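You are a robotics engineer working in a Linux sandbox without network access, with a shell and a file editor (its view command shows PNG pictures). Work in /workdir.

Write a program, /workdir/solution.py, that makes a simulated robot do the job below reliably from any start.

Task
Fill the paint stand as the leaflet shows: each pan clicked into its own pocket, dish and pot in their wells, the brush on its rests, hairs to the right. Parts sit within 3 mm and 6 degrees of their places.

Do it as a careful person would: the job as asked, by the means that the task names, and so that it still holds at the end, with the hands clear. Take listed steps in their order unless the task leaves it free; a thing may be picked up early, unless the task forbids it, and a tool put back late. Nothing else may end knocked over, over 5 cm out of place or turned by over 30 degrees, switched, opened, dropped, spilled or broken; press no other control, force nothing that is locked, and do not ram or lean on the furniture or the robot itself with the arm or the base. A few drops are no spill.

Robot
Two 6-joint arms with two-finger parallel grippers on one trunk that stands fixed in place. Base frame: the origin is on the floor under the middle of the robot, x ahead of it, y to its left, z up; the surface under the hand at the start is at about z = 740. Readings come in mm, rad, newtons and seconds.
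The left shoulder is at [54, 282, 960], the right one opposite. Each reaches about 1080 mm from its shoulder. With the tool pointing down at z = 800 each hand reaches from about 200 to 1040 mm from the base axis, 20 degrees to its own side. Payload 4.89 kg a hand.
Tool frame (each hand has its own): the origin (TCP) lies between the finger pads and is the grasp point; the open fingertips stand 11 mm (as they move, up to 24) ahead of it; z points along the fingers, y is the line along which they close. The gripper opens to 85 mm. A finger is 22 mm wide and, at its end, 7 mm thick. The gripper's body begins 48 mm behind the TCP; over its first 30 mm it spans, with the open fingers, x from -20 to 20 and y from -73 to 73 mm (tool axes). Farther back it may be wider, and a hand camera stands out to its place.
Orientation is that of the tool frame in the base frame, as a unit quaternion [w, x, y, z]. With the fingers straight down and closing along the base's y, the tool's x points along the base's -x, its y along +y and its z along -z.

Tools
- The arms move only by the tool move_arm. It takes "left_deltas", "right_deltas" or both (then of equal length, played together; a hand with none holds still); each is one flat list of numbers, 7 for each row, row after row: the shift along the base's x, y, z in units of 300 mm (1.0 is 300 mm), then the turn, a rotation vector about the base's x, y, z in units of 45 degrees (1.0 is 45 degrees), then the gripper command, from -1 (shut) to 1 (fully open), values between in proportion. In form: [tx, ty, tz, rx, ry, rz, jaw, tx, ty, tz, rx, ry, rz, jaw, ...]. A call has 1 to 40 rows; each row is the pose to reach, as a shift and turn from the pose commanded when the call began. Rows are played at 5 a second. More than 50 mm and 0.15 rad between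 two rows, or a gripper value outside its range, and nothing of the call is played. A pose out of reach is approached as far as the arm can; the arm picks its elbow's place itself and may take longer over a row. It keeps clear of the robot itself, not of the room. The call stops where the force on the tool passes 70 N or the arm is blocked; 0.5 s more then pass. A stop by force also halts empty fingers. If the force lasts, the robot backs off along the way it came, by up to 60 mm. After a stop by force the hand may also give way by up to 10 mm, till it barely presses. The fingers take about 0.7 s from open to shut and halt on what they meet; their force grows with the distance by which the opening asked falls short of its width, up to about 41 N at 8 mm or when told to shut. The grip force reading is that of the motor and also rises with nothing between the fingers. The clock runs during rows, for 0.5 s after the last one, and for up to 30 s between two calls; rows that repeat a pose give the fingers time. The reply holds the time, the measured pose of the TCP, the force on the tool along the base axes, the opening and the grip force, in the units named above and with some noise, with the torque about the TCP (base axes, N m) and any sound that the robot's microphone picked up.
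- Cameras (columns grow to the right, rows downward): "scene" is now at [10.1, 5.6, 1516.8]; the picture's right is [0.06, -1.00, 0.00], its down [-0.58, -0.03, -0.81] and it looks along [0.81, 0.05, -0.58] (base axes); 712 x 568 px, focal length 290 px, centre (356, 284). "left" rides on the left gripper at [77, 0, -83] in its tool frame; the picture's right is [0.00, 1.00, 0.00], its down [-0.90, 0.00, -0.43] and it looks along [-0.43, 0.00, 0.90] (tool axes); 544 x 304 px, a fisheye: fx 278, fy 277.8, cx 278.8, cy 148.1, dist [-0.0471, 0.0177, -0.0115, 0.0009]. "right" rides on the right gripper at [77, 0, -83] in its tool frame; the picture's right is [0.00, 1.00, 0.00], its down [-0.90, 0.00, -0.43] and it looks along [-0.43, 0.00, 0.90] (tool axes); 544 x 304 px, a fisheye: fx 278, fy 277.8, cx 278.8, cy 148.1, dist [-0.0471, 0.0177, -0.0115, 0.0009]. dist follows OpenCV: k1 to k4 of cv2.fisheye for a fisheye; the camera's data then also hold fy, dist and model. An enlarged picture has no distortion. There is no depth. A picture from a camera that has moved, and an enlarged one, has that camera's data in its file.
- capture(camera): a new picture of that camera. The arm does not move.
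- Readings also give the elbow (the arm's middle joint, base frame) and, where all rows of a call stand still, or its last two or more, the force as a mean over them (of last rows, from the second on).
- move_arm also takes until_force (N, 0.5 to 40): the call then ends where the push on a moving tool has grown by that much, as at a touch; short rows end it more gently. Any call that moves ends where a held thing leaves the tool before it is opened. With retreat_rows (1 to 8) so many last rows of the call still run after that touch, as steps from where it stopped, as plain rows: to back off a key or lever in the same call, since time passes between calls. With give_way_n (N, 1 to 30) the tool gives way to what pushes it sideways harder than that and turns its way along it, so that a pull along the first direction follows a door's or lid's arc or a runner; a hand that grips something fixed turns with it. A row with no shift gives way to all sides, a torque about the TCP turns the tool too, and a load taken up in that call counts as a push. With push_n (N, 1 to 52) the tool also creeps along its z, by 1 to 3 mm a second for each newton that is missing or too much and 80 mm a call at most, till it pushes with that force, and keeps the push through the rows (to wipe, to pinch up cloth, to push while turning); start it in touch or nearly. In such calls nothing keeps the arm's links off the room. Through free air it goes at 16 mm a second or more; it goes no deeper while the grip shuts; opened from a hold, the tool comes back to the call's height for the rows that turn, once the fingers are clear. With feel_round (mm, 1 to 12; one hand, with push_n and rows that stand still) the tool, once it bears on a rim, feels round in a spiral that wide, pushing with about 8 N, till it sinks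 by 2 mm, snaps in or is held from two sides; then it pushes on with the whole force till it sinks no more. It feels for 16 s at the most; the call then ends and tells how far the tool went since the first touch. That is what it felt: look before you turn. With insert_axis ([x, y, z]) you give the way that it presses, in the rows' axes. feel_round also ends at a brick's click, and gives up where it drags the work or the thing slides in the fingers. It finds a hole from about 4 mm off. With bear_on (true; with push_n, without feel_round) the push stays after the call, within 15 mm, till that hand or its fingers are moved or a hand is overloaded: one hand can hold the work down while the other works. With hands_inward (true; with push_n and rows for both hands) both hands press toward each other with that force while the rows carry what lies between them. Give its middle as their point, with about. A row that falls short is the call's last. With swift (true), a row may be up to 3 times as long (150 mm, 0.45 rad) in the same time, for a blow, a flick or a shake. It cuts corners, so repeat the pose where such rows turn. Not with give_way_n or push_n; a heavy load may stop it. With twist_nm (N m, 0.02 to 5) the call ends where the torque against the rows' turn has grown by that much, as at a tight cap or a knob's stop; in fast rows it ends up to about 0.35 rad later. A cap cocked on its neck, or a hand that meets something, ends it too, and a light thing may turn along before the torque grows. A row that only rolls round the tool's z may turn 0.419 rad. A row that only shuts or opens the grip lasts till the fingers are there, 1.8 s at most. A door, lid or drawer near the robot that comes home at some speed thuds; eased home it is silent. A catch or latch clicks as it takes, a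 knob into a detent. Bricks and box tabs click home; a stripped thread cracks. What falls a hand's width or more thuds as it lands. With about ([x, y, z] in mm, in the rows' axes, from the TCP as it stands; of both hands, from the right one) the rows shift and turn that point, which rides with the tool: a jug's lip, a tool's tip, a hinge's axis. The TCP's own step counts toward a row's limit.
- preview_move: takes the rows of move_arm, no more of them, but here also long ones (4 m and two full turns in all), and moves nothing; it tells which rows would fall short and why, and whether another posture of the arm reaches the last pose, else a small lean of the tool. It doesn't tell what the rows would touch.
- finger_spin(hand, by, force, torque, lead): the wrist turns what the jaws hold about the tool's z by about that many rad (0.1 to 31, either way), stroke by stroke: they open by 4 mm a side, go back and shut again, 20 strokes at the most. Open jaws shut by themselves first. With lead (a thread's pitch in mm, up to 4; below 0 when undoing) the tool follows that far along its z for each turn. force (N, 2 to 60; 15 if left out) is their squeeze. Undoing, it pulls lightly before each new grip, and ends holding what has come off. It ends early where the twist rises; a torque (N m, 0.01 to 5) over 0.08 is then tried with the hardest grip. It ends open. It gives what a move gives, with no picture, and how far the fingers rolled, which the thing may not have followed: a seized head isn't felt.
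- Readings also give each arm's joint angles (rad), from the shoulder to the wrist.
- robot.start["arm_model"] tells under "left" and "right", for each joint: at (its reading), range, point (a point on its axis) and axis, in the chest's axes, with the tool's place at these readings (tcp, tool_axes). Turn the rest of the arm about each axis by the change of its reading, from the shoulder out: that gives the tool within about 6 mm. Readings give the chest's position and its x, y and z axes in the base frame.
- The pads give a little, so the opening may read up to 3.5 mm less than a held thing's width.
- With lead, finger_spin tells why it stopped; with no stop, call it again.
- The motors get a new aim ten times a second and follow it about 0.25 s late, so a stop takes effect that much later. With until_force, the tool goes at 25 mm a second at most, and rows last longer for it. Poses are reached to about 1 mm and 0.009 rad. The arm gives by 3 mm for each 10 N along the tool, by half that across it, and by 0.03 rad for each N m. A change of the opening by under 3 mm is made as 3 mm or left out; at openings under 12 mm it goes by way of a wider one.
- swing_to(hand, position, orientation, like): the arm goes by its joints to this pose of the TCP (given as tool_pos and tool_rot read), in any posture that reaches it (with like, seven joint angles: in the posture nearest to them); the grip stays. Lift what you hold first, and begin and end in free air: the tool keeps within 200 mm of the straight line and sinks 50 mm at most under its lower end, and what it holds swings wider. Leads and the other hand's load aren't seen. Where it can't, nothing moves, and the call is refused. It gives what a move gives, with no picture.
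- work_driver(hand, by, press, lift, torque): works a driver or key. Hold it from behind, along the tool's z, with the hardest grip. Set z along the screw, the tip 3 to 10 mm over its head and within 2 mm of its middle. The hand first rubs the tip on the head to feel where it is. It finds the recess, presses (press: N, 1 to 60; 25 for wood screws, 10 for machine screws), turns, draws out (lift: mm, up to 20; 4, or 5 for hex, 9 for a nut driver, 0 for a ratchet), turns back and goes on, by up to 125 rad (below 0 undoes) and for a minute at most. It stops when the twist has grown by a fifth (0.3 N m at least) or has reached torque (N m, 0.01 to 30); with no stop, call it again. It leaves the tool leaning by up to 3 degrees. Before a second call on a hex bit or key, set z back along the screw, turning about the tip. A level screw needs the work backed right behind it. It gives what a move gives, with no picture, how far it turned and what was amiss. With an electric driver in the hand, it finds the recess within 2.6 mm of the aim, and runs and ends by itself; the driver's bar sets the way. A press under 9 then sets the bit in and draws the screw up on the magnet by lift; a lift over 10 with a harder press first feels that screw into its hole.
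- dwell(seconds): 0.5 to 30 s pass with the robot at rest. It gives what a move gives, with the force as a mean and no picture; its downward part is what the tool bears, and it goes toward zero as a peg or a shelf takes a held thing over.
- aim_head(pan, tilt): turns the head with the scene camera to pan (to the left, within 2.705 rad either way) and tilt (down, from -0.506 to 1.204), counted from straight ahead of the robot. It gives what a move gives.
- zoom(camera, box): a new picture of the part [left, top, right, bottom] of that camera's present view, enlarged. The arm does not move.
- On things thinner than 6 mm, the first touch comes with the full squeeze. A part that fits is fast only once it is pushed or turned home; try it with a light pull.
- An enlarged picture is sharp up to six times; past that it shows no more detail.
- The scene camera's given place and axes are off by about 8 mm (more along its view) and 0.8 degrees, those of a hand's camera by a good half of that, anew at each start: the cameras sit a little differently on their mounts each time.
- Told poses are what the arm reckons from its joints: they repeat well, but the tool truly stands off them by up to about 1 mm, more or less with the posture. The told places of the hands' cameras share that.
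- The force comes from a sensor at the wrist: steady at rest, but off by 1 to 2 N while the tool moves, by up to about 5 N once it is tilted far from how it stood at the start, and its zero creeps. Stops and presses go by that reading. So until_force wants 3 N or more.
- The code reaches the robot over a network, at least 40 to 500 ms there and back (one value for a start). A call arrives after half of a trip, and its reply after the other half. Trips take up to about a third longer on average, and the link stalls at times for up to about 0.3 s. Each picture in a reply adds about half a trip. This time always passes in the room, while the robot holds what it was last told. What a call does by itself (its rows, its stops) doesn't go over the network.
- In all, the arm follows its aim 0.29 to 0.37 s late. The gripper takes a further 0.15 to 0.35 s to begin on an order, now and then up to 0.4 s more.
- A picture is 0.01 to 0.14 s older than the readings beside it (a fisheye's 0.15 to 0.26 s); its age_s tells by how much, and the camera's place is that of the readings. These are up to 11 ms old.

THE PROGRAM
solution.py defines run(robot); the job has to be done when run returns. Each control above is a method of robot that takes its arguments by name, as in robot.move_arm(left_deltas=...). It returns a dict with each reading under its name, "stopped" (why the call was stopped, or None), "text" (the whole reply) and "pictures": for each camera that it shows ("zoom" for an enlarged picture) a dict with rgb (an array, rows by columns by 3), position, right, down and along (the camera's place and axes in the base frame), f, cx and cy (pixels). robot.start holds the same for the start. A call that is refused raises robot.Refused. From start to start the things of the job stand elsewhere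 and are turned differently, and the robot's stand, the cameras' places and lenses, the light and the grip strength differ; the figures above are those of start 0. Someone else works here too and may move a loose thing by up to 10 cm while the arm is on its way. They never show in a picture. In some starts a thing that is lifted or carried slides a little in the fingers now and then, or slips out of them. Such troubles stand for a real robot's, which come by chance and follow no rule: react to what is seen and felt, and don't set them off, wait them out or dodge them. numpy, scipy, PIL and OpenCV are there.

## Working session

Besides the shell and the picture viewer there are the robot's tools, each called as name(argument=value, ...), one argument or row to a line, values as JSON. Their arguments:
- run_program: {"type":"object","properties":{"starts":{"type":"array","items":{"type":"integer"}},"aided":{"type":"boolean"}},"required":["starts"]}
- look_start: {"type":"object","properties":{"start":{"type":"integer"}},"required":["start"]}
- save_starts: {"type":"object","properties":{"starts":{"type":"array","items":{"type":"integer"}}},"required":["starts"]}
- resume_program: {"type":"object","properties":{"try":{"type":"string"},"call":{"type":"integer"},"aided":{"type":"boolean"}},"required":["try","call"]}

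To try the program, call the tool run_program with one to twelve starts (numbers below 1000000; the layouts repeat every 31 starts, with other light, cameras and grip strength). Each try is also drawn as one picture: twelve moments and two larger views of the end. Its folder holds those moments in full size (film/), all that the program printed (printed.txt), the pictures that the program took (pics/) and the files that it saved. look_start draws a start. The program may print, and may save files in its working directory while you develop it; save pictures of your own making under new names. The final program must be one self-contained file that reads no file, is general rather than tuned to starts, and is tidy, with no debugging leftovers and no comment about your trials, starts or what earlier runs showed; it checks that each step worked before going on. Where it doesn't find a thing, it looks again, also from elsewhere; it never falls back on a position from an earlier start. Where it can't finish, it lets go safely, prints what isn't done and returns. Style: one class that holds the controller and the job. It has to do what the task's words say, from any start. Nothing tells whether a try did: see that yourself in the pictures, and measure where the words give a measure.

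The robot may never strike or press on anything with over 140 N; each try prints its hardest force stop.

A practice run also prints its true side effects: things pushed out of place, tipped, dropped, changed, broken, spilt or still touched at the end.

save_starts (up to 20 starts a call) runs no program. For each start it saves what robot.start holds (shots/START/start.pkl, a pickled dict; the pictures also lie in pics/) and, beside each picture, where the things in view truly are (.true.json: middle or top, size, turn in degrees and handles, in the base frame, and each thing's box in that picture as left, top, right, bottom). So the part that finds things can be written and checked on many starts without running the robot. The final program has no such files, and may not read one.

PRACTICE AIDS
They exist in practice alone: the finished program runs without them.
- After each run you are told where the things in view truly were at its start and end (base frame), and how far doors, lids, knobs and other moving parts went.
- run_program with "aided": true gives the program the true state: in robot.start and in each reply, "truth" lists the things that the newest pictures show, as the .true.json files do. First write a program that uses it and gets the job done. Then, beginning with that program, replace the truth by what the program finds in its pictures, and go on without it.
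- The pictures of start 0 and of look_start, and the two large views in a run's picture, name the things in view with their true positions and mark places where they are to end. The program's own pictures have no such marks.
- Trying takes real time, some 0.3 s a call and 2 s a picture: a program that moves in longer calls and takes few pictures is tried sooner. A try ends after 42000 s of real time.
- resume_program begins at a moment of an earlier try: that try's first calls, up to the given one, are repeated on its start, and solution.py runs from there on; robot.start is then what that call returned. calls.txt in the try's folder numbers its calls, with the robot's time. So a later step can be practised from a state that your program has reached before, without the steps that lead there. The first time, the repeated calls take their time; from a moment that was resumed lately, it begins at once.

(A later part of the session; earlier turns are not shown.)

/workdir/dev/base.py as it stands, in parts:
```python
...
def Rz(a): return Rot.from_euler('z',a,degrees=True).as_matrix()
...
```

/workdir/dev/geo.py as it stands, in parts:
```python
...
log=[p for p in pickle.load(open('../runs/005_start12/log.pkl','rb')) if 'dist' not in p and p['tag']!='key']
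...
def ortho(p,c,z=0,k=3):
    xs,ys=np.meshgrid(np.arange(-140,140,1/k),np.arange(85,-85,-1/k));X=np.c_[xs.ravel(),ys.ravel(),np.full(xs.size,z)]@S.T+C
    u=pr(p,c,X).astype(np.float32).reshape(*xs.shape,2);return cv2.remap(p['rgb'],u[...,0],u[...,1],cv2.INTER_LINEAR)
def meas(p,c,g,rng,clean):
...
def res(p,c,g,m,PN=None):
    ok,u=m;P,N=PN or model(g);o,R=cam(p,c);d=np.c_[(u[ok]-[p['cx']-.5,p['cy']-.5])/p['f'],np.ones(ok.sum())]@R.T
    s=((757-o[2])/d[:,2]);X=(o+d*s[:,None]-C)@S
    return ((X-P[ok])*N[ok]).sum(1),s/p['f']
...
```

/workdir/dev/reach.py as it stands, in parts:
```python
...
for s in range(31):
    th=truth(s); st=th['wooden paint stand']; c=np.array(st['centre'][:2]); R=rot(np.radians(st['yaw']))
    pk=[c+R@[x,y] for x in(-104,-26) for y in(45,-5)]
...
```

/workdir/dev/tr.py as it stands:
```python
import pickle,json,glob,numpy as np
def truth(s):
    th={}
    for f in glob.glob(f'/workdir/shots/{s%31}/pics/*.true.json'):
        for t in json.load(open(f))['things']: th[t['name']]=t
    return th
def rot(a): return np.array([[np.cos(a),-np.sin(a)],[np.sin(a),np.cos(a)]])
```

View /workdir/dev/a.png

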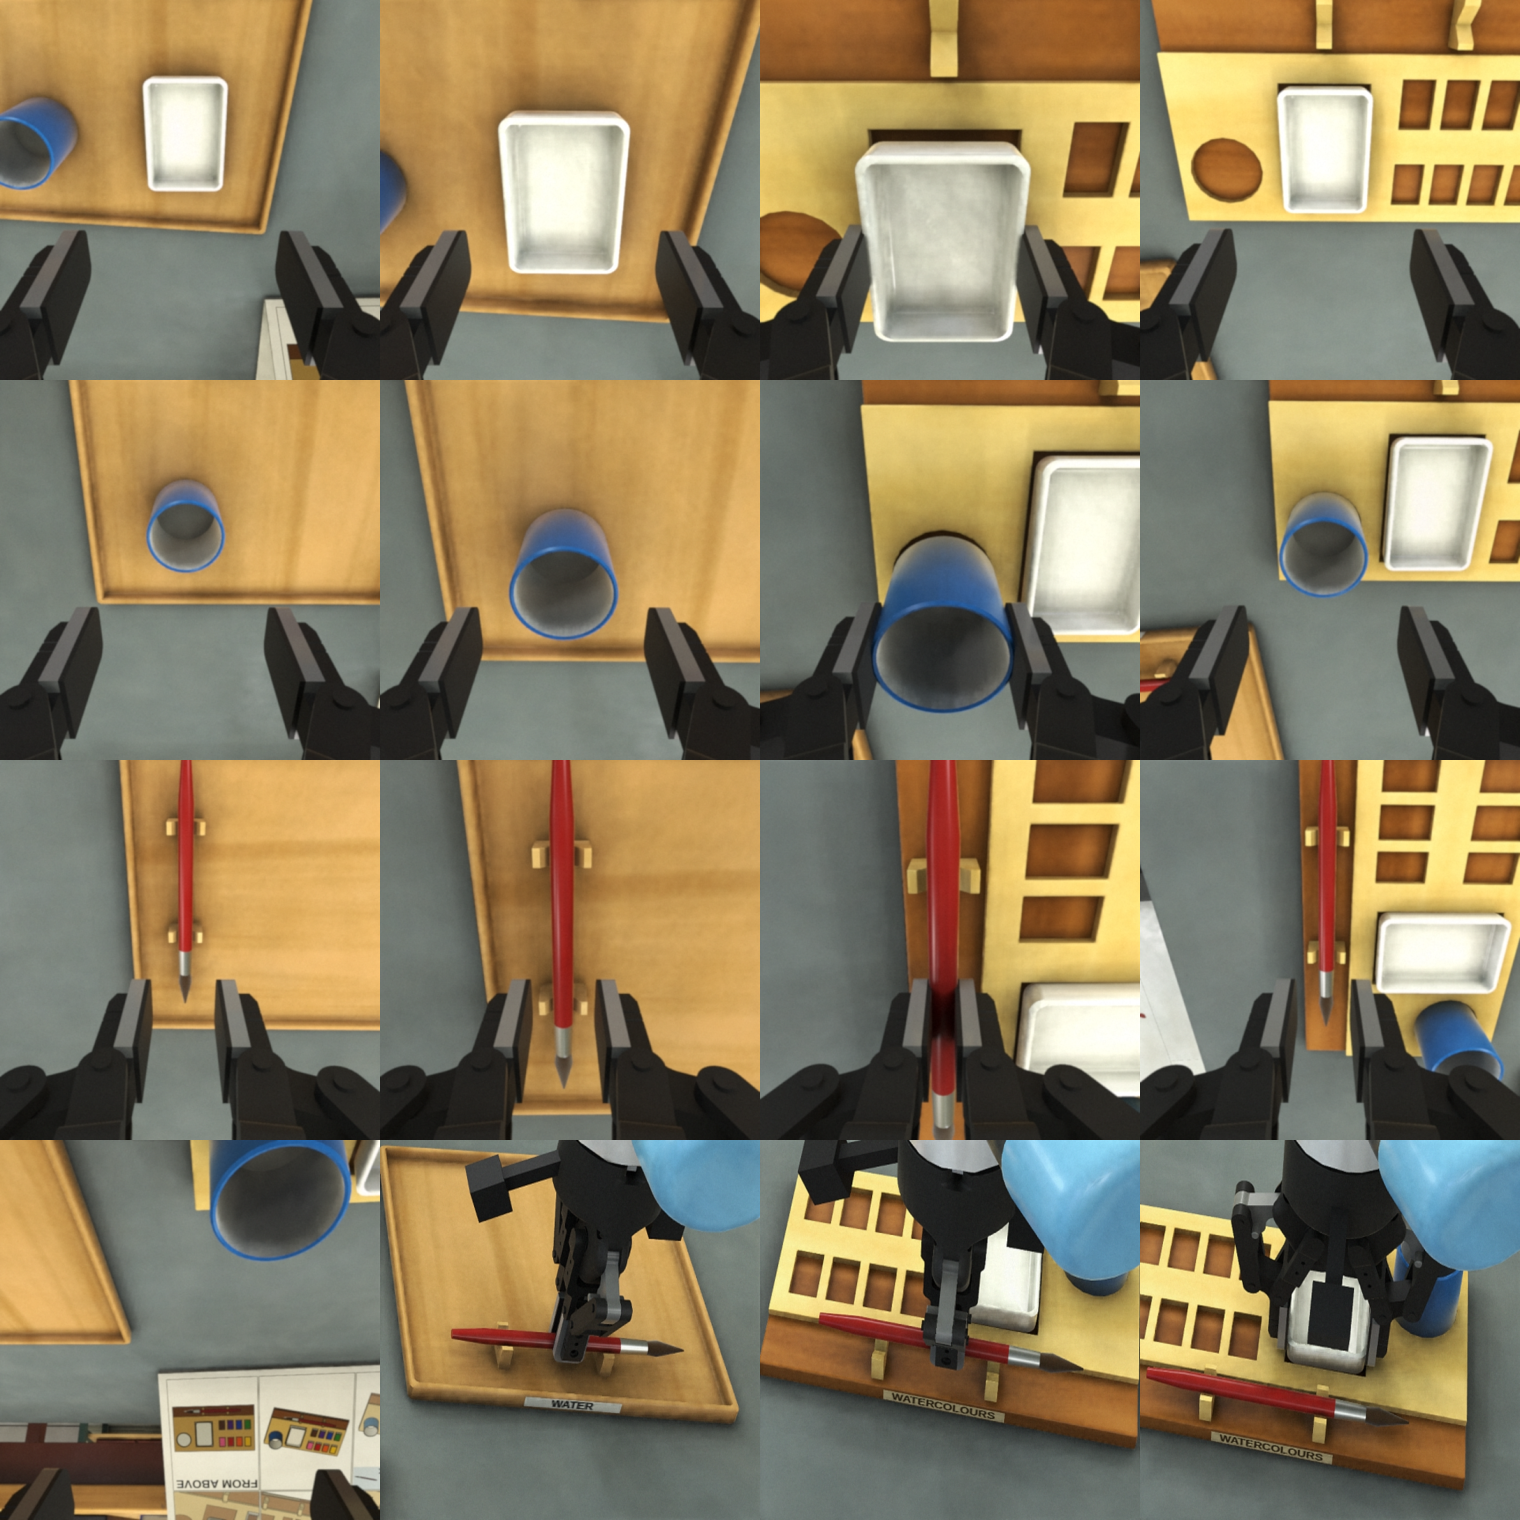

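```bash
cd /workdir
cd dev; cat > t.py <<'E'
import cv2,numpy as np,pickle
from base import *
im=cv2.imread('../runs/003_start0/pics/002_zoom.png')
k=5
crop=cv2.resize(im[240:420,275:555],None,fx=k,fy=k,interpolation=cv2.INTER_CUBIC)
crop=np.clip(crop.astype(float)*1.6,0,255).astype(np.uint8)
L=pickle.load(open('../runs/009_start12/log.pkl','rb'))
p=[p for p in L if p['tag']=='red mop brush after'][0]
import geo
st=p['T']['wooden paint stand'];geo.S=Rz(st['yaw']);geo.C=np.array([*st['centre'][:2],757.])
g=np.array([-125,125,-40,72,-104,26,43,-11,19.7,30.7,30,17,55.2,81.2,94,34,23.5]);c=np.zeros(6)
from scipy.optimize import least_squares
for rng in(6,3,2):
    m=geo.meas(p,c,g,rng,rng<5); r=least_squares(lambda x:np.r_[geo.res(p,x,g,m)[0],x*.05],c,loss='cauchy',f_scale=rng/10);c=r.x
print(c,np.median(abs(r.fun)))
o=geo.ortho(p,c,10.2,5)[600:820,:,::-1].copy()
for x in range(-130,131,10): cv2.line(o,((x+140)*5,170),((x+140)*5,190),(0,255,255),1);cv2.putText(o,str(x),((x+140)*5-12,205),0,.35,(0,255,255))
cv2.imwrite('a.png',np.vstack([crop,o]))
E
python3 t.py
```

```text
[ 0.65592973 -0.22797902 -1.7644869  -2.78609428  1.91153616 -4.94639771] 0.05920863648407604
```

View /workdir/dev/a.png

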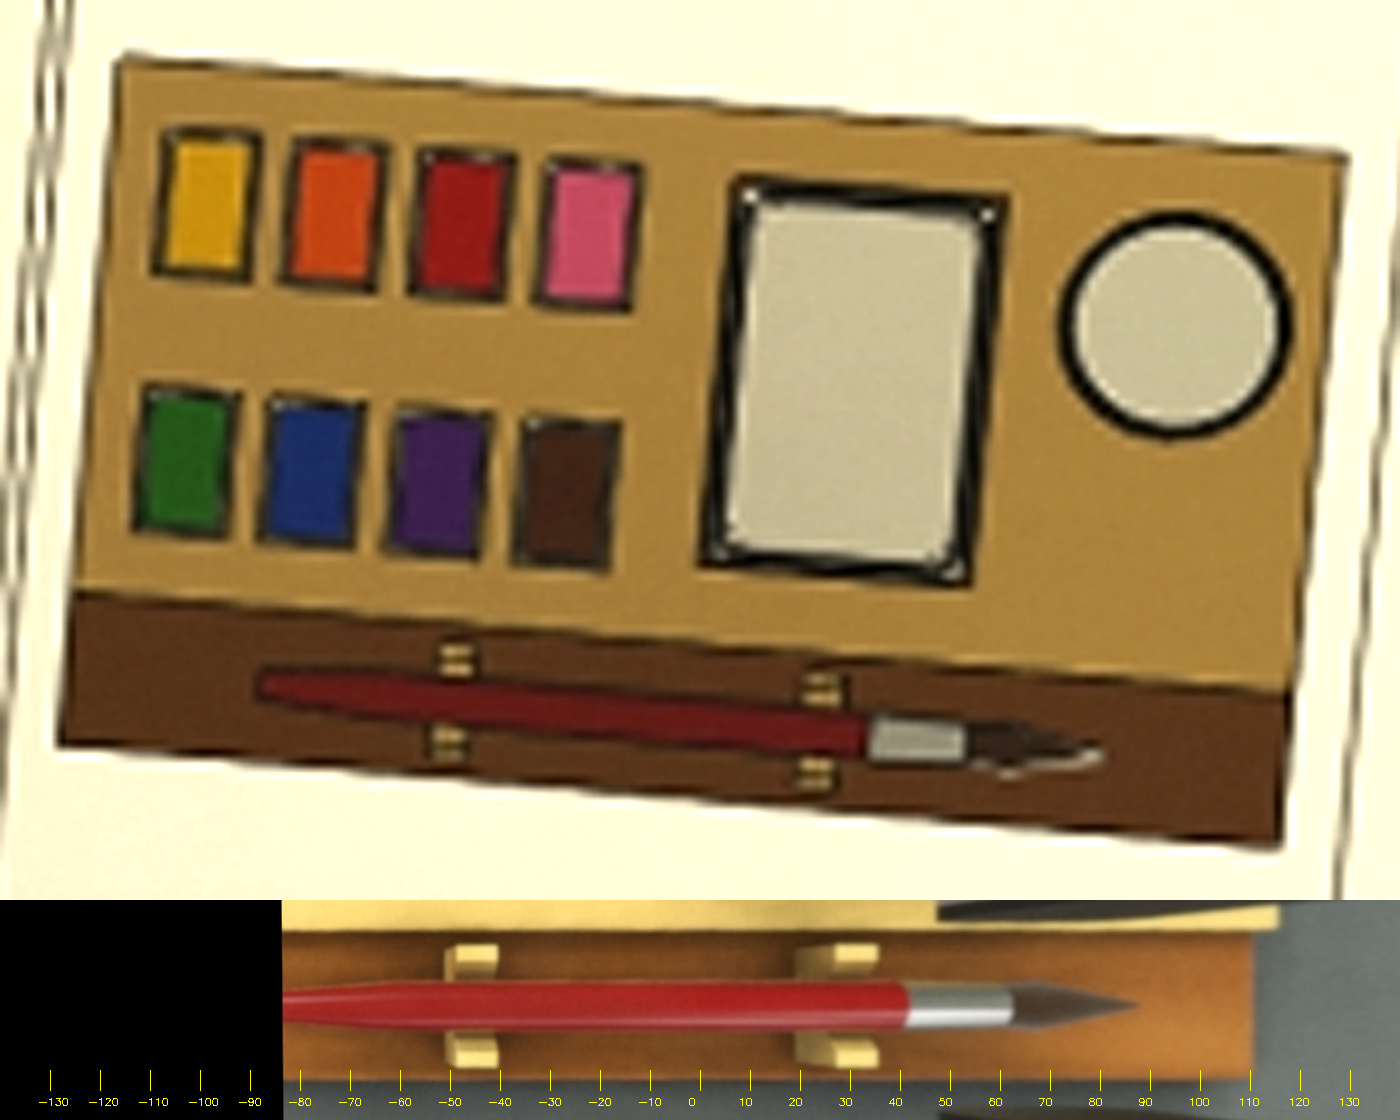

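```bash
cd /workdir
cat > dev/p1.py <<'E'
"""Fill the watercolour stand as its leaflet shows.

The stand is drawn within reach of both arms, filled in the leaflet's order
(back row of pans, front row, dish, pot, brush) and slid back to where it stood.
Lengths are in mm, angles in rad; poses are 4 x 4 matrices in the base frame.
"""
from itertools import product
from types import SimpleNamespace

import cv2
import numpy as np
from scipy.ndimage import distance_transform_edt, gaussian_filter1d, map_coordinates
from scipy.optimize import least_squares
from scipy.spatial.transform import Rotation


# ---------------------------------------------------------------- poses

def frame(shift=(0, 0, 0), turn=(0, 0, 0)):
    pose = np.eye(4)
    pose[:3, :3] = Rotation.from_rotvec(turn).as_matrix()
    pose[:3, 3] = shift
    return pose


def flat(x=0.0, y=0.0, z=0.0, yaw=0.0):
    return frame((x, y, z), (0, 0, yaw))


def apply(pose, points):
    return np.asarray(points, float) @ pose[:3, :3].T + pose[:3, 3]


def inverse(pose):
    return np.linalg.inv(pose)


def offset(a, b):
    """Shift and turn that lead from pose a to pose b, in a's axes."""
    step = inverse(a) @ b
    return np.r_[step[:3, 3], Rotation.from_matrix(step[:3, :3]).as_rotvec()]


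def yaw_of(pose):
    return np.arctan2(pose[1, 0] - pose[0, 1], pose[0, 0] + pose[1, 1])


def tilt_of(pose):
    return np.arccos(np.clip(pose[2, 2], -1, 1))


def raised(pose, by):
    return flat(z=by) @ pose


def wrap(angle):
    return (angle + np.pi) % (2 * np.pi) - np.pi


def norm(vectors):
    return np.linalg.norm(vectors, axis=-1)


def unit(vectors):
    return vectors / np.maximum(norm(vectors), 1e-9)[..., None]


# ---------------------------------------------------------------- shapes

def box(xs, ys, zs):
    return np.array(list(product(xs, ys, zs)), float)


def ring(length, width, radius, z):
    """Outline of a rounded rectangle at height z."""
    return np.array([[sx * (length / 2 - radius + radius * np.cos(a)),
                      sy * (width / 2 - radius + radius * np.sin(a)), z]
                     for sx, sy in product((-1, 1), repeat=2)
                     for a in np.linspace(0, np.pi / 2, 9)])


def box_distance(points, pose, body):
    """Signed distance of points from the box round a body."""
    low, high = body.min(0), body.max(0)
    out = np.abs(apply(inverse(pose), points) - (low + high) / 2) - (high - low) / 2
    return norm(np.maximum(out, 0)) + np.minimum(out.max(-1), 0)


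# The stand's frame: origin in the middle of its top face, x to the leaflet's right.
STAND_HEIGHT = 17
WELL_DEPTH = 5
STAND_BODY = box((-125, 125), (-72, 72), (-STAND_HEIGHT, 0))
RESTS = [box((x - 4, x + 4), (-67, -45), (-WELL_DEPTH, 12)) for x in (-45, 30)]
PLATE = (0, 16, 250, 112)
POCKETS = [(-104 + 26 * k, y, 19.7, 30.7) for y in (43, -11) for k in range(4)]
DISH_WELL = (30, 17, 55.2, 81.2)
POT_WELL = (94, 34, 23.5)

# The paints in the leaflet's order, with their colour as a share of white.
PAINTS = {
    "yellow pan": (0.98, 0.80, 0.14), "orange pan": (0.98, 0.45, 0.12),
    "red pan": (0.80, 0.14, 0.15), "pink pan": (0.98, 0.48, 0.64),
    "green pan": (0.18, 0.58, 0.20), "blue pan": (0.13, 0.29, 0.72),
    "purple pan": (0.38, 0.17, 0.56), "brown pan": (0.42, 0.23, 0.14),
}

# A part's frame has its origin in the middle of its foot (the brush's: on its axis),
# and the fingers close along its y. tips and slides say how far above the origin and
# along x the fingertips may hold it; turns are those that leave it looking the same.
PARTS = {
    name: SimpleNamespace(
        hand="left", body=box((-9.5, 9.5), (-15, 15), (0, 13)), width=30,
        tips=(5,), slides=(0, 2.5, -2.5), turns=(0, np.pi), seat=flat(x, y, -WELL_DEPTH))
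    for name, (x, y, _, _) in zip(PAINTS, POCKETS)
}
PARTS["dish"] = SimpleNamespace(
    hand="right", width=54, tips=(7, 11), slides=(0, 12, -12), turns=(0, np.pi),
    body=np.vstack([ring(76, 50, 4, 0), ring(80, 54, 6, 2), ring(80, 54, 6, 17.3),
                    ring(78.6, 52.6, 5.3, 18)]),
    seat=flat(*DISH_WELL[:2], -WELL_DEPTH, np.pi / 2))
PARTS["pot"] = SimpleNamespace(
    hand="right", width=46, tips=(24,), slides=(0,), turns=np.arange(12) * np.pi / 6,
    body=np.vstack([ring(42, 42, 21, 0), ring(46, 46, 23, 2), ring(46, 46, 23, 51.7)]),
    seat=flat(*POT_WELL[:2], -WELL_DEPTH))
PARTS["brush"] = SimpleNamespace(
    hand="right", width=10, tips=(-8,), slides=(-7, -18, 4), turns=(0,),
    body=box((-85, 88), (-5, 5), (-5, 5)), seat=flat(0, -56, 10))
FERRULE_X = 40
HANDLE = np.array([[x, r * np.cos(a), r * np.sin(a)]
                   for x, r in ((-85, 3), (-60, 5), (FERRULE_X, 4.6))
                   for a in np.arange(16) * np.pi / 8])

DOWN = frame(turn=(0, np.pi, 0))


def tip_length(width):
    """How far the fingertips stand ahead of the TCP at an opening."""
    return np.interp(width, (0, 12, 30, 40, 54, 68, 85), (23.8, 24, 23.4, 22.6, 20.3, 16.7, 11))


def finger_slices(width, side):
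    """Points on cross-sections of one finger, from its tip back, in the tool frame."""
    return [box((-half, 0, half), side * (width / 2 + np.array([0, 0.5, 1]) * thick),
                (tip_length(width) - back,))
            for back, half, thick in ((0, 11, 7), (8, 11, 11), (20, 11, 14), (36, 12, 18),
                                      (48, 18, 32), (70, 20, max(32, 65 - width / 2)))]


# ---------------------------------------------------------------- pictures

def project(view, points):
    local = apply(inverse(view.pose), points)
    return local[..., :2] / np.maximum(local[..., 2:], 1.0) * view.f + view.centre


def rays(view, pixels):
    local = np.c_[(pixels - view.centre) / view.f, np.ones(len(pixels))]
    return unit(local @ view.pose[:3, :3].T)


def on_plane(view, pixels, z):
    eye, way = view.pose[:3, 3], rays(view, pixels)
    return eye + way * ((z - eye[2]) / np.minimum(way[:, 2], -0.05))[:, None]


def sample(view, image, points):
    """The image's values at a 2-D array of points; NaN outside the picture."""
    pixels = project(view, points).clip(-1e4, 1e4).astype(np.float32)
    return cv2.remap(image, pixels, None, cv2.INTER_LINEAR, borderValue=(np.nan,) * 3)


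def without(view, image, bodies):
    """The image with NaN wherever one of the convex bodies is in the way."""
    mask = np.zeros(image.shape, np.uint8)
    for body in bodies:
        pixels = project(view, body).clip(-1e4, 1e4).astype(np.int32)
        cv2.fillConvexPoly(mask, cv2.convexHull(pixels), 1)
    return np.where(mask, np.float32(np.nan), image)


def highlight(view, name):
    """A grey image in which the named thing (of a pan: its white rim) is bright."""
    r, g, b = np.moveaxis(view.rgb, 2, 0)
    if name == "stand":
        return (r + g - b / 2) / 2
    if name == "pot":
        return 200 * (b - r) / (b + r + 20)
    if name == "brush":
        return 250 * (r - 2 * g + b) / (r + g + b + 20)
    return np.minimum(np.minimum(r, g), b)


# ---------------------------------------------------------------- fitting models to edges
# An edge point is three vectors: its place, the way to the bright side, and its tangent.

def rectangle_edges(x, y, length, width, z, spacing, bright_outside):
    edges = []
    for axis, side in product((0, 1), (-1, 1)):
        out, along = side * np.eye(3)[axis], np.eye(3)[1 - axis]
        across, span = (length, width)[axis], (width, length)[axis]
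        for t in np.linspace(-0.5, 0.5, max(3, int(span / spacing))) * (span - 5):
            edges.append([(x, y, z) + out * across / 2 + along * t,
                          out if bright_outside else -out, along])
    return np.array(edges)


STAND_EDGES = np.vstack(
    [rectangle_edges(*PLATE, 0, 4, False)]
    + [rectangle_edges(*hole, 0, 5, True) for hole in POCKETS + [DISH_WELL]]
    + [[[(POT_WELL[0] + POT_WELL[2] * c, POT_WELL[1] + POT_WELL[2] * s, 0), (c, s, 0), (-s, c, 0)]
        for c, s in zip(np.cos(np.arange(30) * np.pi / 15), np.sin(np.arange(30) * np.pi / 15))]])
PAINT_EDGES = rectangle_edges(0, 0, 16.6, 27.6, 13, 1.5, True)
RIM_EDGES = rectangle_edges(0, 0, 19, 30, 13, 1.5, False)


def sharp_edges(edges, eye):
    """Those edges of a top face whose wall is turned away from the eye."""
    return edges[((eye - edges[:, 0]) * edges[:, 1]).sum(1) > 0]


def silhouette(body, eye):
    """The outline of a bright convex body."""
    middle = body.mean(0)
    ahead = unit(middle - eye)
    axes = np.linalg.svd(ahead[None])[2][1:]
    picture = (body - eye) @ axes.T / ((body - eye) @ ahead)[:, None]
    corners = body[cv2.convexHull((1000 * picture).astype(np.float32), returnPoints=False)[:, 0]]
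    sides = np.roll(corners, -1, 0) - corners
    ends = np.cumsum(norm(sides))
    stations = np.arange(0.7, ends[-1], 1.5)
    k = np.searchsorted(ends, stations)
    along = unit(sides[k])
    points = corners[k] + sides[k] - along * (ends[k] - stations)[:, None]
    inward = unit(np.cross(points - eye, along))
    inward *= np.sign(((middle - points) * inward).sum(1))[:, None]
    return np.stack([points, inward, along], 1)


def edges_of(name, eye):
    """The edges that a thing shows to an eye, all in the thing's own frame."""
    if name == "stand":
        return sharp_edges(STAND_EDGES, eye)
    if name in PAINTS:
        return np.vstack([PAINT_EDGES, sharp_edges(RIM_EDGES, eye)])
    if name != "brush":
        return silhouette(PARTS[name].body, eye)
    outline = silhouette(HANDLE, eye)
    ferrule = [[(FERRULE_X, 4.6 * np.cos(a), 4.6 * np.sin(a)), (-1, 0, 0), (0, -np.sin(a), np.cos(a))]
               for a in np.arctan2(eye[2], eye[1]) + np.linspace(-0.8, 0.8, 12)]
    return np.vstack([outline[outline[:, 0, 0] < FERRULE_X - 3], ferrule])


def trace(view, image, pose, edges, reach, pixel):
    """Seek each edge point within reach: rays to them, which are in view, which are found."""
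    steps = np.linspace(-reach, reach, int(np.clip(4 * reach / pixel, 15, 91)))
    spacing = steps[1] - steps[0]
    values = sample(view, image, apply(pose, edges[:, :1] + edges[:, 1:2] * steps[:, None]))
    sigma = max(1.0, pixel / spacing)
    rise = gaussian_filter1d(values, sigma, axis=1, order=1, mode="nearest", truncate=3) * sigma
    shown = np.isfinite(rise[:, len(steps) // 2]) & (np.isfinite(rise).mean(1) > 0.7)
    rise = np.nan_to_num(rise)
    peak = rise[:, 1:-1].argmax(1) + 1
    before, top, after = (rise[np.arange(len(edges)), peak + k] for k in (-1, 0, 1))
    between = np.clip((before - after) / np.minimum(2 * (before + after - 2 * top), -1e-6), -1, 1)
    places = apply(pose, edges[:, 0] + edges[:, 1] * (steps[peak] + between * spacing)[:, None])
    return unit(places - view.pose[:3, 3]), shown, shown & (top > 1.5)


def fit(view, name, guess, spread, reach, hidden=()):
    """Fit a thing's model to the picture; spread says how unsure the guess is in each of
    its six freedoms. Gives the pose and the share of its edges that match."""
    image = without(view, highlight(view, name), hidden)
    pixel = norm(guess[:3, 3] - view.pose[:3, 3]) / view.f
    stiffness = 1 / np.square(spread)
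    finest = max(0.9, 3 * pixel)
    pose = guess
    for span in (max(finest, reach * share) for share in (1, 0.7, 0.4, 0.2, 0)):
        edges = edges_of(name, apply(inverse(pose), view.pose[:3, 3]))
        ways, shown, found = trace(view, image, pose, edges, span, pixel)
        if found.sum() < 15:
            return guess, 0.0
        for scale in (span, span / 2, span / 4, span / 4):
            normals = unit(np.cross(ways @ pose[:3, :3], edges[:, 2]))
            gaps = ((edges[:, 0] - apply(inverse(pose), view.pose[:3, 3])) * normals).sum(1)
            slopes = np.c_[normals, np.cross(edges[:, 0], normals)]
            weighted = slopes.T * found / (1 + (gaps / scale) ** 2) / (span / 5) ** 2
            step = -np.linalg.solve(weighted @ slopes + np.diag(stiffness),
                                    weighted @ gaps + stiffness * offset(guess, pose))
            pose = pose @ frame(step[:3], step[3:])
    matched = found & (np.abs(gaps) < finest / 2)
    lengthwise = np.abs(edges[:, 2, 0]) > 0.7
    return pose, min(matched[group].sum() / max(shown[group].sum(), 4)
                     for group in (lengthwise, ~lengthwise))


# ---------------------------------------------------------------- finding things

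def blobs(view, image, levels, z, lengths, widths):
    """Poses (x along the long side) of the compact patches of a size on the plane z."""
    poses = []
    for level in levels:
        contours = cv2.findContours((image > level).astype(np.uint8), cv2.RETR_LIST,
                                    cv2.CHAIN_APPROX_NONE)[0]
        for contour in (c[:, 0] for c in contours if len(c) >= 20):
            outline = on_plane(view, contour, z)[:, :2].astype(np.float32)
            (x, y), (a, b), angle = cv2.minAreaRect(outline)
            if (lengths[0] < max(a, b) < lengths[1] and widths[0] < min(a, b) < widths[1]
                    and cv2.contourArea(outline) > 0.55 * a * b
                    and all(norm(pose[:2, 3] - (x, y)) > 3 for pose in poses)):
                poses.append(flat(x, y, z, np.radians(angle + 90 * (b > a))))
    return poses


def paint_of(view, pose):
    """Name the pan at a pose by its paint; None where no white rim surrounds a paint."""
    spots = box(np.linspace(-5, 5, 5), np.linspace(-10, 10, 7), (13,))
    paint = sample(view, view.rgb, apply(pose, spots[None]))[0]
    bands = RIM_EDGES[:, 0] + RIM_EDGES[:, 1] * np.array([0.6, -2.5])[:, None, None]
    rim, beyond = np.nan_to_num(sample(view, view.rgb, apply(pose, bands)))
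    if np.isnan(paint).any() or np.mean(rim.min(1) > 1.1 * beyond.min(1)) < 0.45:
        return None
    paint, white = np.median(paint, 0), np.median(rim, 0)
    misfits = {}
    for name, shares in PAINTS.items():
        ratio = np.log((paint / max(white.max(), 1) + 0.1) / (np.array(shares) + 0.1))
        misfits[name] = np.hypot(norm(ratio - ratio.mean()), ratio.mean())
    name = min(misfits, key=misfits.get)
    return name if misfits[name] < 0.6 else None


def find_parts(view, name, floor, hidden=()):
    """Poses, by name, of the named part in the picture; for a pan, of all the pans."""
    image = highlight(view, name)
    if name in PAINTS:
        height, reach = 13, 2.5
        guesses = blobs(view, image, range(40, 250, 12), floor + height, (19, 35), (10, 22))
    elif name == "dish":
        height, reach = 12, 9
        guesses = blobs(view, image, range(90, 245, 15), floor + height, (68, 115), (46, 85))
    elif name == "pot":
        height, reach = 26, 14
        guesses = blobs(view, image, range(0, 110, 15), floor + height, (38, 130), (36, 66))
    else:
        height, reach = 12, 7
        guesses = [pose @ flat(yaw=turn) @ flat(22.5) for turn in (0, np.pi) for pose in
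                   blobs(view, image, range(40, 130, 20), floor + height, (100, 150), (6, 18))]
    scores, poses = {}, {}
    for guess in guesses:
        near = norm(guess[:3, 3] - view.pose[:3, 3]) < 450
        spread = (10, 10, 12, 0.15, 0.15, 0.2) if near else (10, 10, 2, 0.03, 0.03, 0.2)
        pose, score = fit(view, name, raised(guess, -height), spread, reach, hidden)
        if score < 0.6 or (name == "brush" and not has_ferrule(view, pose)):
            continue
        found = paint_of(view, pose) if name in PAINTS else name
        if found and score > scores.get(found, 0):
            scores[found], poses[found] = score, pose
    return poses


def has_ferrule(view, pose):
    """Whether the handle is as thick at its ferrule end as the pose says, and thin at the other."""
    red = highlight(view, "brush")
    cuts = box((FERRULE_X - 7, -78), np.linspace(-9, 9, 37), (0,)).reshape(2, -1, 3)
    values = np.nan_to_num(sample(view, red, apply(pose, cuts)))
    thick, thin = (values > values.max() / 2).sum(1)
    return thick > thin


# The part of the table that is mapped: x and y of a grid's cells.
CELL = 2.0
GRID = np.stack(np.meshgrid(np.arange(380, 1140, CELL), np.arange(-700, 700, CELL),
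                            indexing="ij"), -1)


def grid_at(z):
    return np.dstack([GRID, np.full(GRID.shape[:2], z)])


def map_value(chart, points):
    cells = (np.asarray(points)[..., :2] - GRID[0, 0]) / CELL
    return map_coordinates(chart, np.moveaxis(cells, -1, 0), order=1, mode="nearest")


def stand_guesses(view, z):
    """The likeliest poses of the stand: a light plate with dark holes and a dark front strip."""
    image = sample(view, highlight(view, "stand"), grid_at(z))
    image = np.nan_to_num(image, nan=float(np.median(highlight(view, "stand"))))
    steps = np.arange(-80, 81) * CELL
    patch = box(steps, steps, (0,)).reshape(len(steps), len(steps), 3)
    guesses = []
    for yaw in np.radians(np.arange(0, 360, 4)):
        x, y, _ = np.moveaxis(apply(flat(yaw=-yaw), patch), 2, 0)
        plate, *holes = [(abs(x - cx) < length / 2) & (abs(y - cy) < width / 2)
                         for cx, cy, length, width in [PLATE, DISH_WELL] + POCKETS]
        holes = np.any(holes, 0) | (np.hypot(x - POT_WELL[0], y - POT_WELL[1]) < POT_WELL[2])
        light = plate & ~holes
        dark = (abs(x) < 133) & (y > -72) & (y < 80) & ~light
        match = cv2.filter2D(image, -1, (light / light.sum() - dark / dark.sum()).astype(np.float32))
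        cell = np.unravel_index(match.argmax(), match.shape)
        guesses.append((match[cell], flat(*GRID[cell], z, yaw)))
    return [pose for _, pose in sorted(guesses, key=lambda guess: -guess[0])[:8]]


def bare_table(views, table):
    """Which cells of the grid show bare table. Looking at two heights leaves out
    what low things only hide."""
    bare = np.zeros(GRID.shape[:2], bool)
    for view, height in product(views, (0, 13)):
        rgb = sample(view, cv2.GaussianBlur(view.rgb, (0, 0), 1), grid_at(table + height)) + 3
        light = rgb.sum(2)
        hue = rgb / light[..., None]
        light /= np.nanmedian(light)
        bare |= (norm(hue - np.nanmedian(hue, (0, 1))) < 0.07) & (light > 0.4) & (light < 1.55)
    return cv2.medianBlur(bare.astype(np.uint8), 5).astype(bool)


def free_room(bare):
    """Distance of each cell from the nearest thing; negative within a thing's outline."""
    return (distance_transform_edt(bare) - distance_transform_edt(~bare)) * CELL
E
cat > dev/vt.py <<'E'
import json,time,pickle,glob
from p1 import *
from tr import truth
np.set_printoptions(precision=2,suppress=True,linewidth=170)
def mk(p,mount=np.eye(4)):
    P=np.eye(4);P[:3,:3]=Rotation.from_matrix(np.c_[p['right'],p['down'],p['along']]).as_matrix();P[:3,3]=p['position']
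    return SimpleNamespace(rgb=cv2.GaussianBlur(p['rgb'].astype(np.float32),(0,0),.6),pose=P@mount,f=p['f'],centre=np.array([p['cx'],p['cy']])-.5)
def load(f,mount=np.eye(4)):
    p=json.load(open(f[:-4]+'.json'));p['rgb']=cv2.imread(f)[...,::-1];return mk(p,mount)
def d(P): return f"{P[:3,3]} yaw {np.degrees(yaw_of(P)):.1f} tilt {np.degrees(tilt_of(P)):.1f}"
E
cd dev; cat > t.py <<'E'
from vt import *
for s in range(31):
    v=load(f'../shots/{s}/pics/000_scene.png');t=time.time();g=stand_guesses(v,757);st=truth(s)['wooden paint stand']
    print(s,(g[0][:2,3]-st['centre'][:2]).round(),round(np.degrees(wrap(yaw_of(g[0])-np.radians(st['yaw'])))),end='; ')
print(time.time()-t)
for f,n in [('003_start0/pics/008','red pan'),('003_start0/pics/006','red pan'),('003_start0/pics/007','brush'),('004_start0/pics/006','red pan'),('006_start10/pics/004','red pan'),('006_start10/pics/006','red pan'),('006_start10/pics/010','red pan'),('006_start10/pics/050','red pan')]:
    t=time.time();r=find_parts(load(f'../runs/{f}_zoom.png'),n,744);print(f,round(time.time()-t,2))
    for k,P in r.items(): print('   ',k,d(P))
M=frame([.66,-.23,-1.76],np.array([-2.8,1.9,-4.9])/1000)
for p in pickle.load(open('../runs/009_start12/log.pkl','rb')):
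    w=p['tag'].split()
    if w and w[-1] in('high','mid','after'):
        t=p['T'][' '.join(w[:-1])];print(p['tag'],t['centre'],t['yaw'],[d(P) for P in find_parts(mk(p,M),w[-2],744).values()])
E
python3 t.py
```

```text
0 [-18. -14.] -2; 1 [-1. -7.] 1; 2 [-4.  2.] 2; 3 [  7. -14.] -1; 4 [-9. 23.] 0; 5 [6. 2.] 0; 6 [ 9. -4.] -1; 7 [  8. -21.] 2; 8 [ -3. -11.] 2; 9 [ -9. -15.] 2; 10 [22.  6.] 0; 11 [9. 6.] -2; 12 [-8.  0.] 1; 13 [-19.   4.] -1; 14 [0. 5.] -1; 15 [3. 4.] 2; 16 [  8. -18.] 0; 17 [12.  1.] -1; 18 [-3. 11.] 0; 19 [17. 30.] 3; 20 [ 20. -17.] 0; 21 [-33.  -8.] 0; 22 [37. -8.] 0; 23 [-24.   1.] 1; 24 [  3. -22.] 1; 25 [-9.  1.] -2; 26 [-45.  -6.] 1; 27 [ 12. -15.] -1; 28 [-16.   1.] 1; 29 [ 19. -10.] 0; 30 [-18.  -1.] 0; 1.2169337272644043
003_start0/pics/008 0.09
003_start0/pics/006 0.1
003_start0/pics/007 0.05
004_start0/pics/006 0.14
006_start10/pics/004 0.05
006_start10/pics/006 0.04
006_start10/pics/010 0.03
006_start10/pics/050 0.05
enamel mixing dish high [873.0, -248.0, 753.0] -85.0 ['[ 873.82 -248.51  745.23] yaw 4.9 tilt 4.4']
enamel mixing dish mid [873.0, -248.0, 753.0] -85.0 ['[ 874.13 -248.35  744.8 ] yaw 4.9 tilt 1.6']
enamel mixing dish after [632.0, -51.0, 761.0] -95.0 ['[633.34 -51.64 753.13] yaw 175.4 tilt 2.7']
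enamel water pot high [880.0, -348.0, 770.0] -89.0 ['[ 879.77 -348.32  745.42] yaw 60.0 tilt 0.4']
enamel water pot mid [880.0, -348.0, 770.0] -89.0 ['[ 880.1  -348.26  745.03] yaw 64.1 tilt 0.5']
enamel water pot after [642.0, -117.0, 778.0] -95.0 []
red mop brush high [764.0, -301.0, 759.0] -89.0 ['[ 763.29 -299.91  754.02] yaw -88.7 tilt 10.9']
red mop brush mid [764.0, -301.0, 759.0] -89.0 ['[ 763.74 -300.37  755.93] yaw -88.8 tilt 6.9']
red mop brush after [561.0, -16.0, 767.0] -95.0 ['[565.4   37.01 759.74] yaw 87.8 tilt 26.2']
```

```bash
cd /workdir/dev; cat >> vt.py <<'E'
def overlay(v,name,P,size=500,pad=15):
    e=edges_of(name,apply(inverse(P),v.pose[:3,3]));u=project(v,apply(P,e[:,0]));c=(u.max(0)+u.min(0))/2;k=size/((u.max(0)-u.min(0)).max()+2*pad)
    A=np.array([[k,0,size/2-k*c[0]],[0,k,size/2-k*c[1]]]);im=cv2.warpAffine(v.rgb,A,(size,size),flags=cv2.INTER_CUBIC).clip(0,255).astype(np.uint8)
    for q in u*k+A[:,2]: cv2.circle(im,(int(round(q[0])),int(round(q[1]))),1,(0,255,0),-1)
    return im[...,::-1]
def sheet(ims,cols,f='a.png'):
    ims=list(ims)+[ims[0]*0]*(-len(ims)%cols);cv2.imwrite(f,np.vstack([np.hstack(ims[i:i+cols]) for i in range(0,len(ims),cols)]))
E
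cat > t.py <<'E'
from vt import *
ims=[]
v=load('../runs/006_start10/pics/006_zoom.png')
g=blobs(v,highlight(v,'x'),range(40,250,12),757,(19,35),(10,22));print([d(x) for x in g])
P,s=fit(v,'red pan',flat(836,250,744,np.radians(-99)),(10,10,12,.15,.15,.2),2.5);print(d(P),s);ims.append(overlay(v,'red pan',P))
M=frame([.66,-.23,-1.76],np.array([-2.8,1.9,-4.9])/1000)
for p in pickle.load(open('../runs/009_start12/log.pkl','rb')):
    w=p['tag'].split()
    if w and w[-1] in('after','in'):
        v=mk(p,M);t=p['T']['wooden paint stand'];S,s=fit(v,'stand',flat(*t['centre'][:2],757,np.radians(t['yaw'])),(5,5,3,.01,.01,.05),4)
        n=w[-2];P=S@PARTS[n].seat;ims.append(overlay(v,n,P))
        Q,q=fit(v,n,P,(10,10,12,.15,.15,.2),3);print(p['tag'],d(S),round(s,2),offset(P,Q)*[1,1,1,57,57,57],q)
sheet(ims[:1]+ims[1:5]+ims[6:],3)
E
python3 t.py
```

```text
['[835.62 250.36 757.  ] yaw 170.4 tilt 0.0']
[835.09 247.72 747.71] yaw -99.5 tilt 1.8 1.0
enamel mixing dish in [618.27 -20.45 756.65] yaw -95.1 tilt 1.1 0.57 [1.43 0.58 0.   0.29 1.76 0.52] 0.7115384615384616
enamel mixing dish after [617.87 -20.99 757.62] yaw -94.9 tilt 0.2 1.0 [ 1.01  0.79  0.44 -0.07  2.57  0.29] 1.0
enamel water pot in [617.48 -20.8  757.86] yaw -95.1 tilt 0.5 0.52 [ 0.03  0.66  0.94  1.79 -0.67  6.29] 0.8947368421052632
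enamel water pot after [617.69 -21.25 757.33] yaw -95.1 tilt 0.2 0.74 [ 0.1   0.14  0.08 -0.27 -0.11  6.46] 1.0
red mop brush in [617.47 -20.04 756.81] yaw -94.9 tilt 0.4 0.68 [ -0.32  -0.47   0.71 -21.28   1.32  -0.18] 0.9872611464968153
red mop brush after [616.98 -19.92 756.81] yaw -95.0 tilt 0.3 0.59 [ -2.57  -0.42  -2.18   1.55 -10.65   0.19] 1.0
```

View /workdir/dev/a.png

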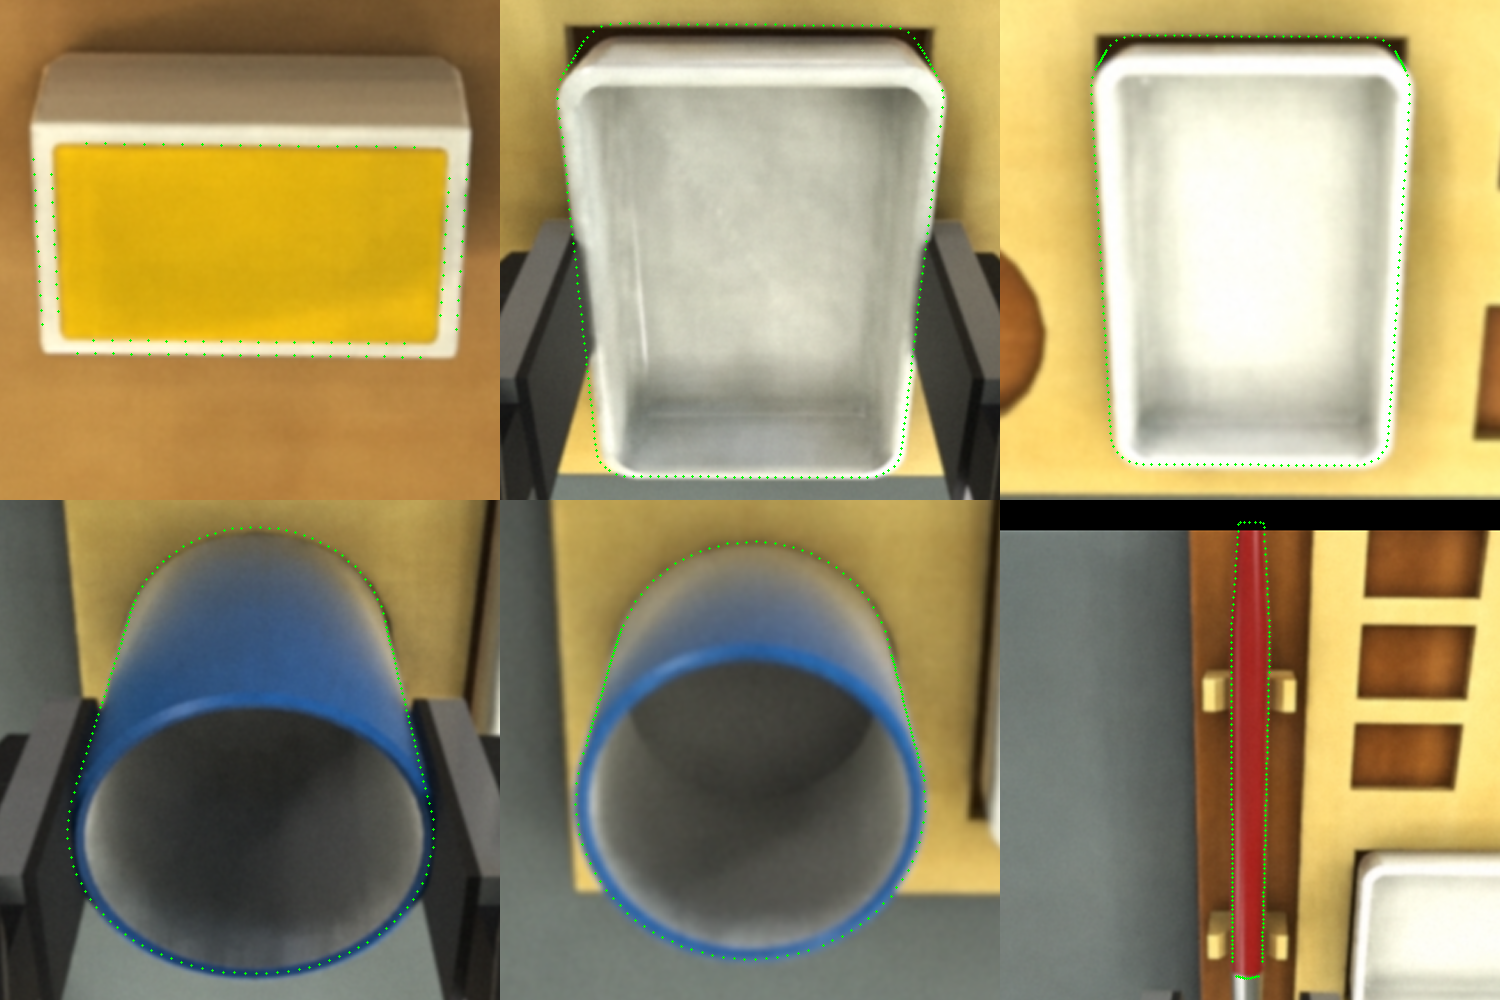

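```bash
cd /workdir/dev; python3 - <<'E'
s=open('p1.py').read()
def rep(a,b):
    global s
    assert s.count(a)==1,a
    s=s.replace(a,b)
def between(a,b,new):
    global s
    i=s.index(a);j=s.index(b,i);s=s[:i]+new+s[j:]
between('def ring(','def box_distance','')
between('PARTS["dish"]','PARTS["brush"]','''PARTS["dish"] = SimpleNamespace(
    hand="right", body=box((-40, 40), (-27, 27), (0, 18)), width=54,
    tips=(7, 11), slides=(0, 12, -12), turns=(0, np.pi),
    seat=flat(*DISH_WELL[:2], -WELL_DEPTH, np.pi / 2))
PARTS["pot"] = SimpleNamespace(
    hand="right", body=box((-23, 23), (-23, 23), (0, 52)), width=46,
    tips=(24,), slides=(0,), turns=np.arange(12) * np.pi / 6,
    seat=flat(*POT_WELL[:2], -WELL_DEPTH))
''')
between('PARTS["brush"]','FERRULE_X','''PARTS["brush"] = SimpleNamespace(
    hand="right", body=box((-85, 88), (-5, 5), (-5, 5)), width=10,
    tips=(-8,), slides=(-7, -18, 4), turns=(0,), seat=flat(0, -56, 10))
''')
rep('((-85, 3), (-60, 5), (FERRULE_X, 4.6))','((-85, 2.8), (-58, 4.85), (FERRULE_X, 4.5))')
between('STAND_EDGES = ','PAINT_EDGES','''def circle_edges(x, y, radius, z, bright_outside):
    angles = np.arange(48) * np.pi / 24
    out = np.c_[np.cos(angles), np.sin(angles), 0 * angles]
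    return np.stack([(x, y, z) + radius * out, out if bright_outside else -out,
                     np.cross(out, (0, 0, 1))], 1)


STAND_EDGES = np.vstack([rectangle_edges(*PLATE, 0, 4, False), circle_edges(*POT_WELL, 0, True)]
                        + [rectangle_edges(*hole, 0, 4, True) for hole in POCKETS + [DISH_WELL]])
DISH_EDGES = rectangle_edges(0, 0, 80, 54, 17.6, 2, False, corner=7)
POT_INNER_EDGES = circle_edges(0, 0, 21, 52, True)
POT_OUTER_EDGES = circle_edges(0, 0, 23, 52, False)
''')
rep('spacing, bright_outside):\n    edges','spacing, bright_outside, corner=2.5):\n    edges')
rep('(span - 5)','(span - 2 * corner)')
rep('''    if name != "brush":
        return silhouette(PARTS[name].body, eye)
''','''    if name == "dish":
        return sharp_edges(DISH_EDGES, eye)
    if name == "pot":
        return np.vstack([POT_INNER_EDGES, sharp_edges(POT_OUTER_EDGES, eye)])
''')
rep('guesses = blobs(view, image, range(40, 250, 12), floor + height, (19, 35), (10, 22))','''guesses = [pose @ flat(yaw=np.pi / 2) for pose in
                   blobs(view, image, range(40, 250, 12), floor + height, (19, 35), (10, 22))]''')
rep('''        spread = (10, 10, 12, 0.15, 0.15, 0.2) if near else (10, 10, 2, 0.03, 0.03, 0.2)
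''','''        spread = (10, 10, 12, 0.15, 0.15, 0.2) if near else (10, 10, 2, 0.03, 0.03, 0.2)
        if name == "brush":
            spread = (10, 10, 0.1, 0.001, 0.001, 0.2)
''')
rep('height, reach = 12, 7\n','height, reach = 0, 7\n')
rep('range(40, 130, 20), floor + height','range(40, 130, 20), floor')
open('p1.py','w').write(s)
E
cat > t.py <<'E'
from vt import *
for f,n in [('003_start0/pics/008','red pan'),('003_start0/pics/006','red pan'),('003_start0/pics/007','brush'),('004_start0/pics/006','red pan'),('006_start10/pics/004','red pan'),('006_start10/pics/006','red pan'),('006_start10/pics/010','red pan'),('006_start10/pics/050','red pan')]:
    t=time.time();r=find_parts(load(f'../runs/{f}_zoom.png'),n,744);print(f,round(time.time()-t,2))
    for k,P in r.items(): print('   ',k,d(P))
M=frame([.66,-.23,-1.76],np.array([-2.8,1.9,-4.9])/1000)
for p in pickle.load(open('../runs/009_start12/log.pkl','rb')):
    w=p['tag'].split()
    if w and w[-1] in('high','mid','after'):
        t=p['T'][' '.join(w[:-1])];print(p['tag'],t['centre'],t['yaw'],[d(P) for P in find_parts(mk(p,M),w[-2],t['foot_top_z'][0]+5*(w[-2]=='brush')).values()])
E
python3 t.py
```

```text
003_start0/pics/008 0.15
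    orange pan [791.62 331.92 741.46] yaw 95.7 tilt 4.1
    yellow pan [814.38 167.89 742.33] yaw -134.2 tilt 2.8
    green pan [815.18 273.69 741.6 ] yaw 101.1 tilt 2.5
    red pan [894.41 236.18 742.12] yaw -97.2 tilt 3.9
    purple pan [766.11 260.3  741.98] yaw -105.9 tilt 3.6
    blue pan [891.61 168.76 741.69] yaw 119.0 tilt 3.6
    pink pan [742.03 201.99 740.26] yaw -155.6 tilt 2.8
003_start0/pics/006 0.15
003_start0/pics/007 0.06
    brush [ 764.28 -342.02  744.02] yaw -94.4 tilt 0.0
004_start0/pics/006 0.14
    red pan [910.77 253.83 738.55] yaw -95.5 tilt 1.2
    blue pan [911.35 187.23 734.77] yaw 120.1 tilt 1.2
    yellow pan [831.79 185.1  735.47] yaw -134.6 tilt 0.6
006_start10/pics/004 0.07
    yellow pan [834.41 247.19 747.51] yaw -99.6 tilt 2.8
    pink pan [788.21 275.56 747.79] yaw 102.8 tilt 1.9
006_start10/pics/006 0.06
    yellow pan [835.09 247.72 747.71] yaw -99.5 tilt 1.8
006_start10/pics/010 0.04
    yellow pan [836.11 249.69 745.65] yaw -99.0 tilt 0.4
006_start10/pics/050 0.08
    yellow pan [689.69  37.86 756.78] yaw -160.5 tilt 1.7
enamel mixing dish high [873.0, -248.0, 753.0] -85.0 ['[ 873.26 -248.51  745.05] yaw 4.9 tilt 0.2']
enamel mixing dish mid [873.0, -248.0, 753.0] -85.0 ['[ 873.37 -248.38  744.7 ] yaw 5.0 tilt 0.0']
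enamel mixing dish after [632.0, -51.0, 761.0] -95.0 ['[632.82 -51.55 752.98] yaw 175.4 tilt 0.1']
enamel water pot high [880.0, -348.0, 770.0] -89.0 ['[ 878.84 -348.23  744.7 ] yaw 49.1 tilt 1.6']
enamel water pot mid [880.0, -348.0, 770.0] -89.0 ['[ 879.72 -348.34  745.01] yaw 70.3 tilt 0.8']
enamel water pot after [642.0, -117.0, 778.0] -95.0 ['[ 643.06 -117.96  752.25] yaw 49.9 tilt 0.5']
red mop brush high [764.0, -301.0, 759.0] -89.0 ['[ 763.35 -299.68  758.99] yaw -89.1 tilt 0.0']
red mop brush mid [764.0, -301.0, 759.0] -89.0 ['[ 763.79 -300.18  758.96] yaw -89.1 tilt 0.0']
red mop brush after [561.0, -16.0, 767.0] -95.0 []
```

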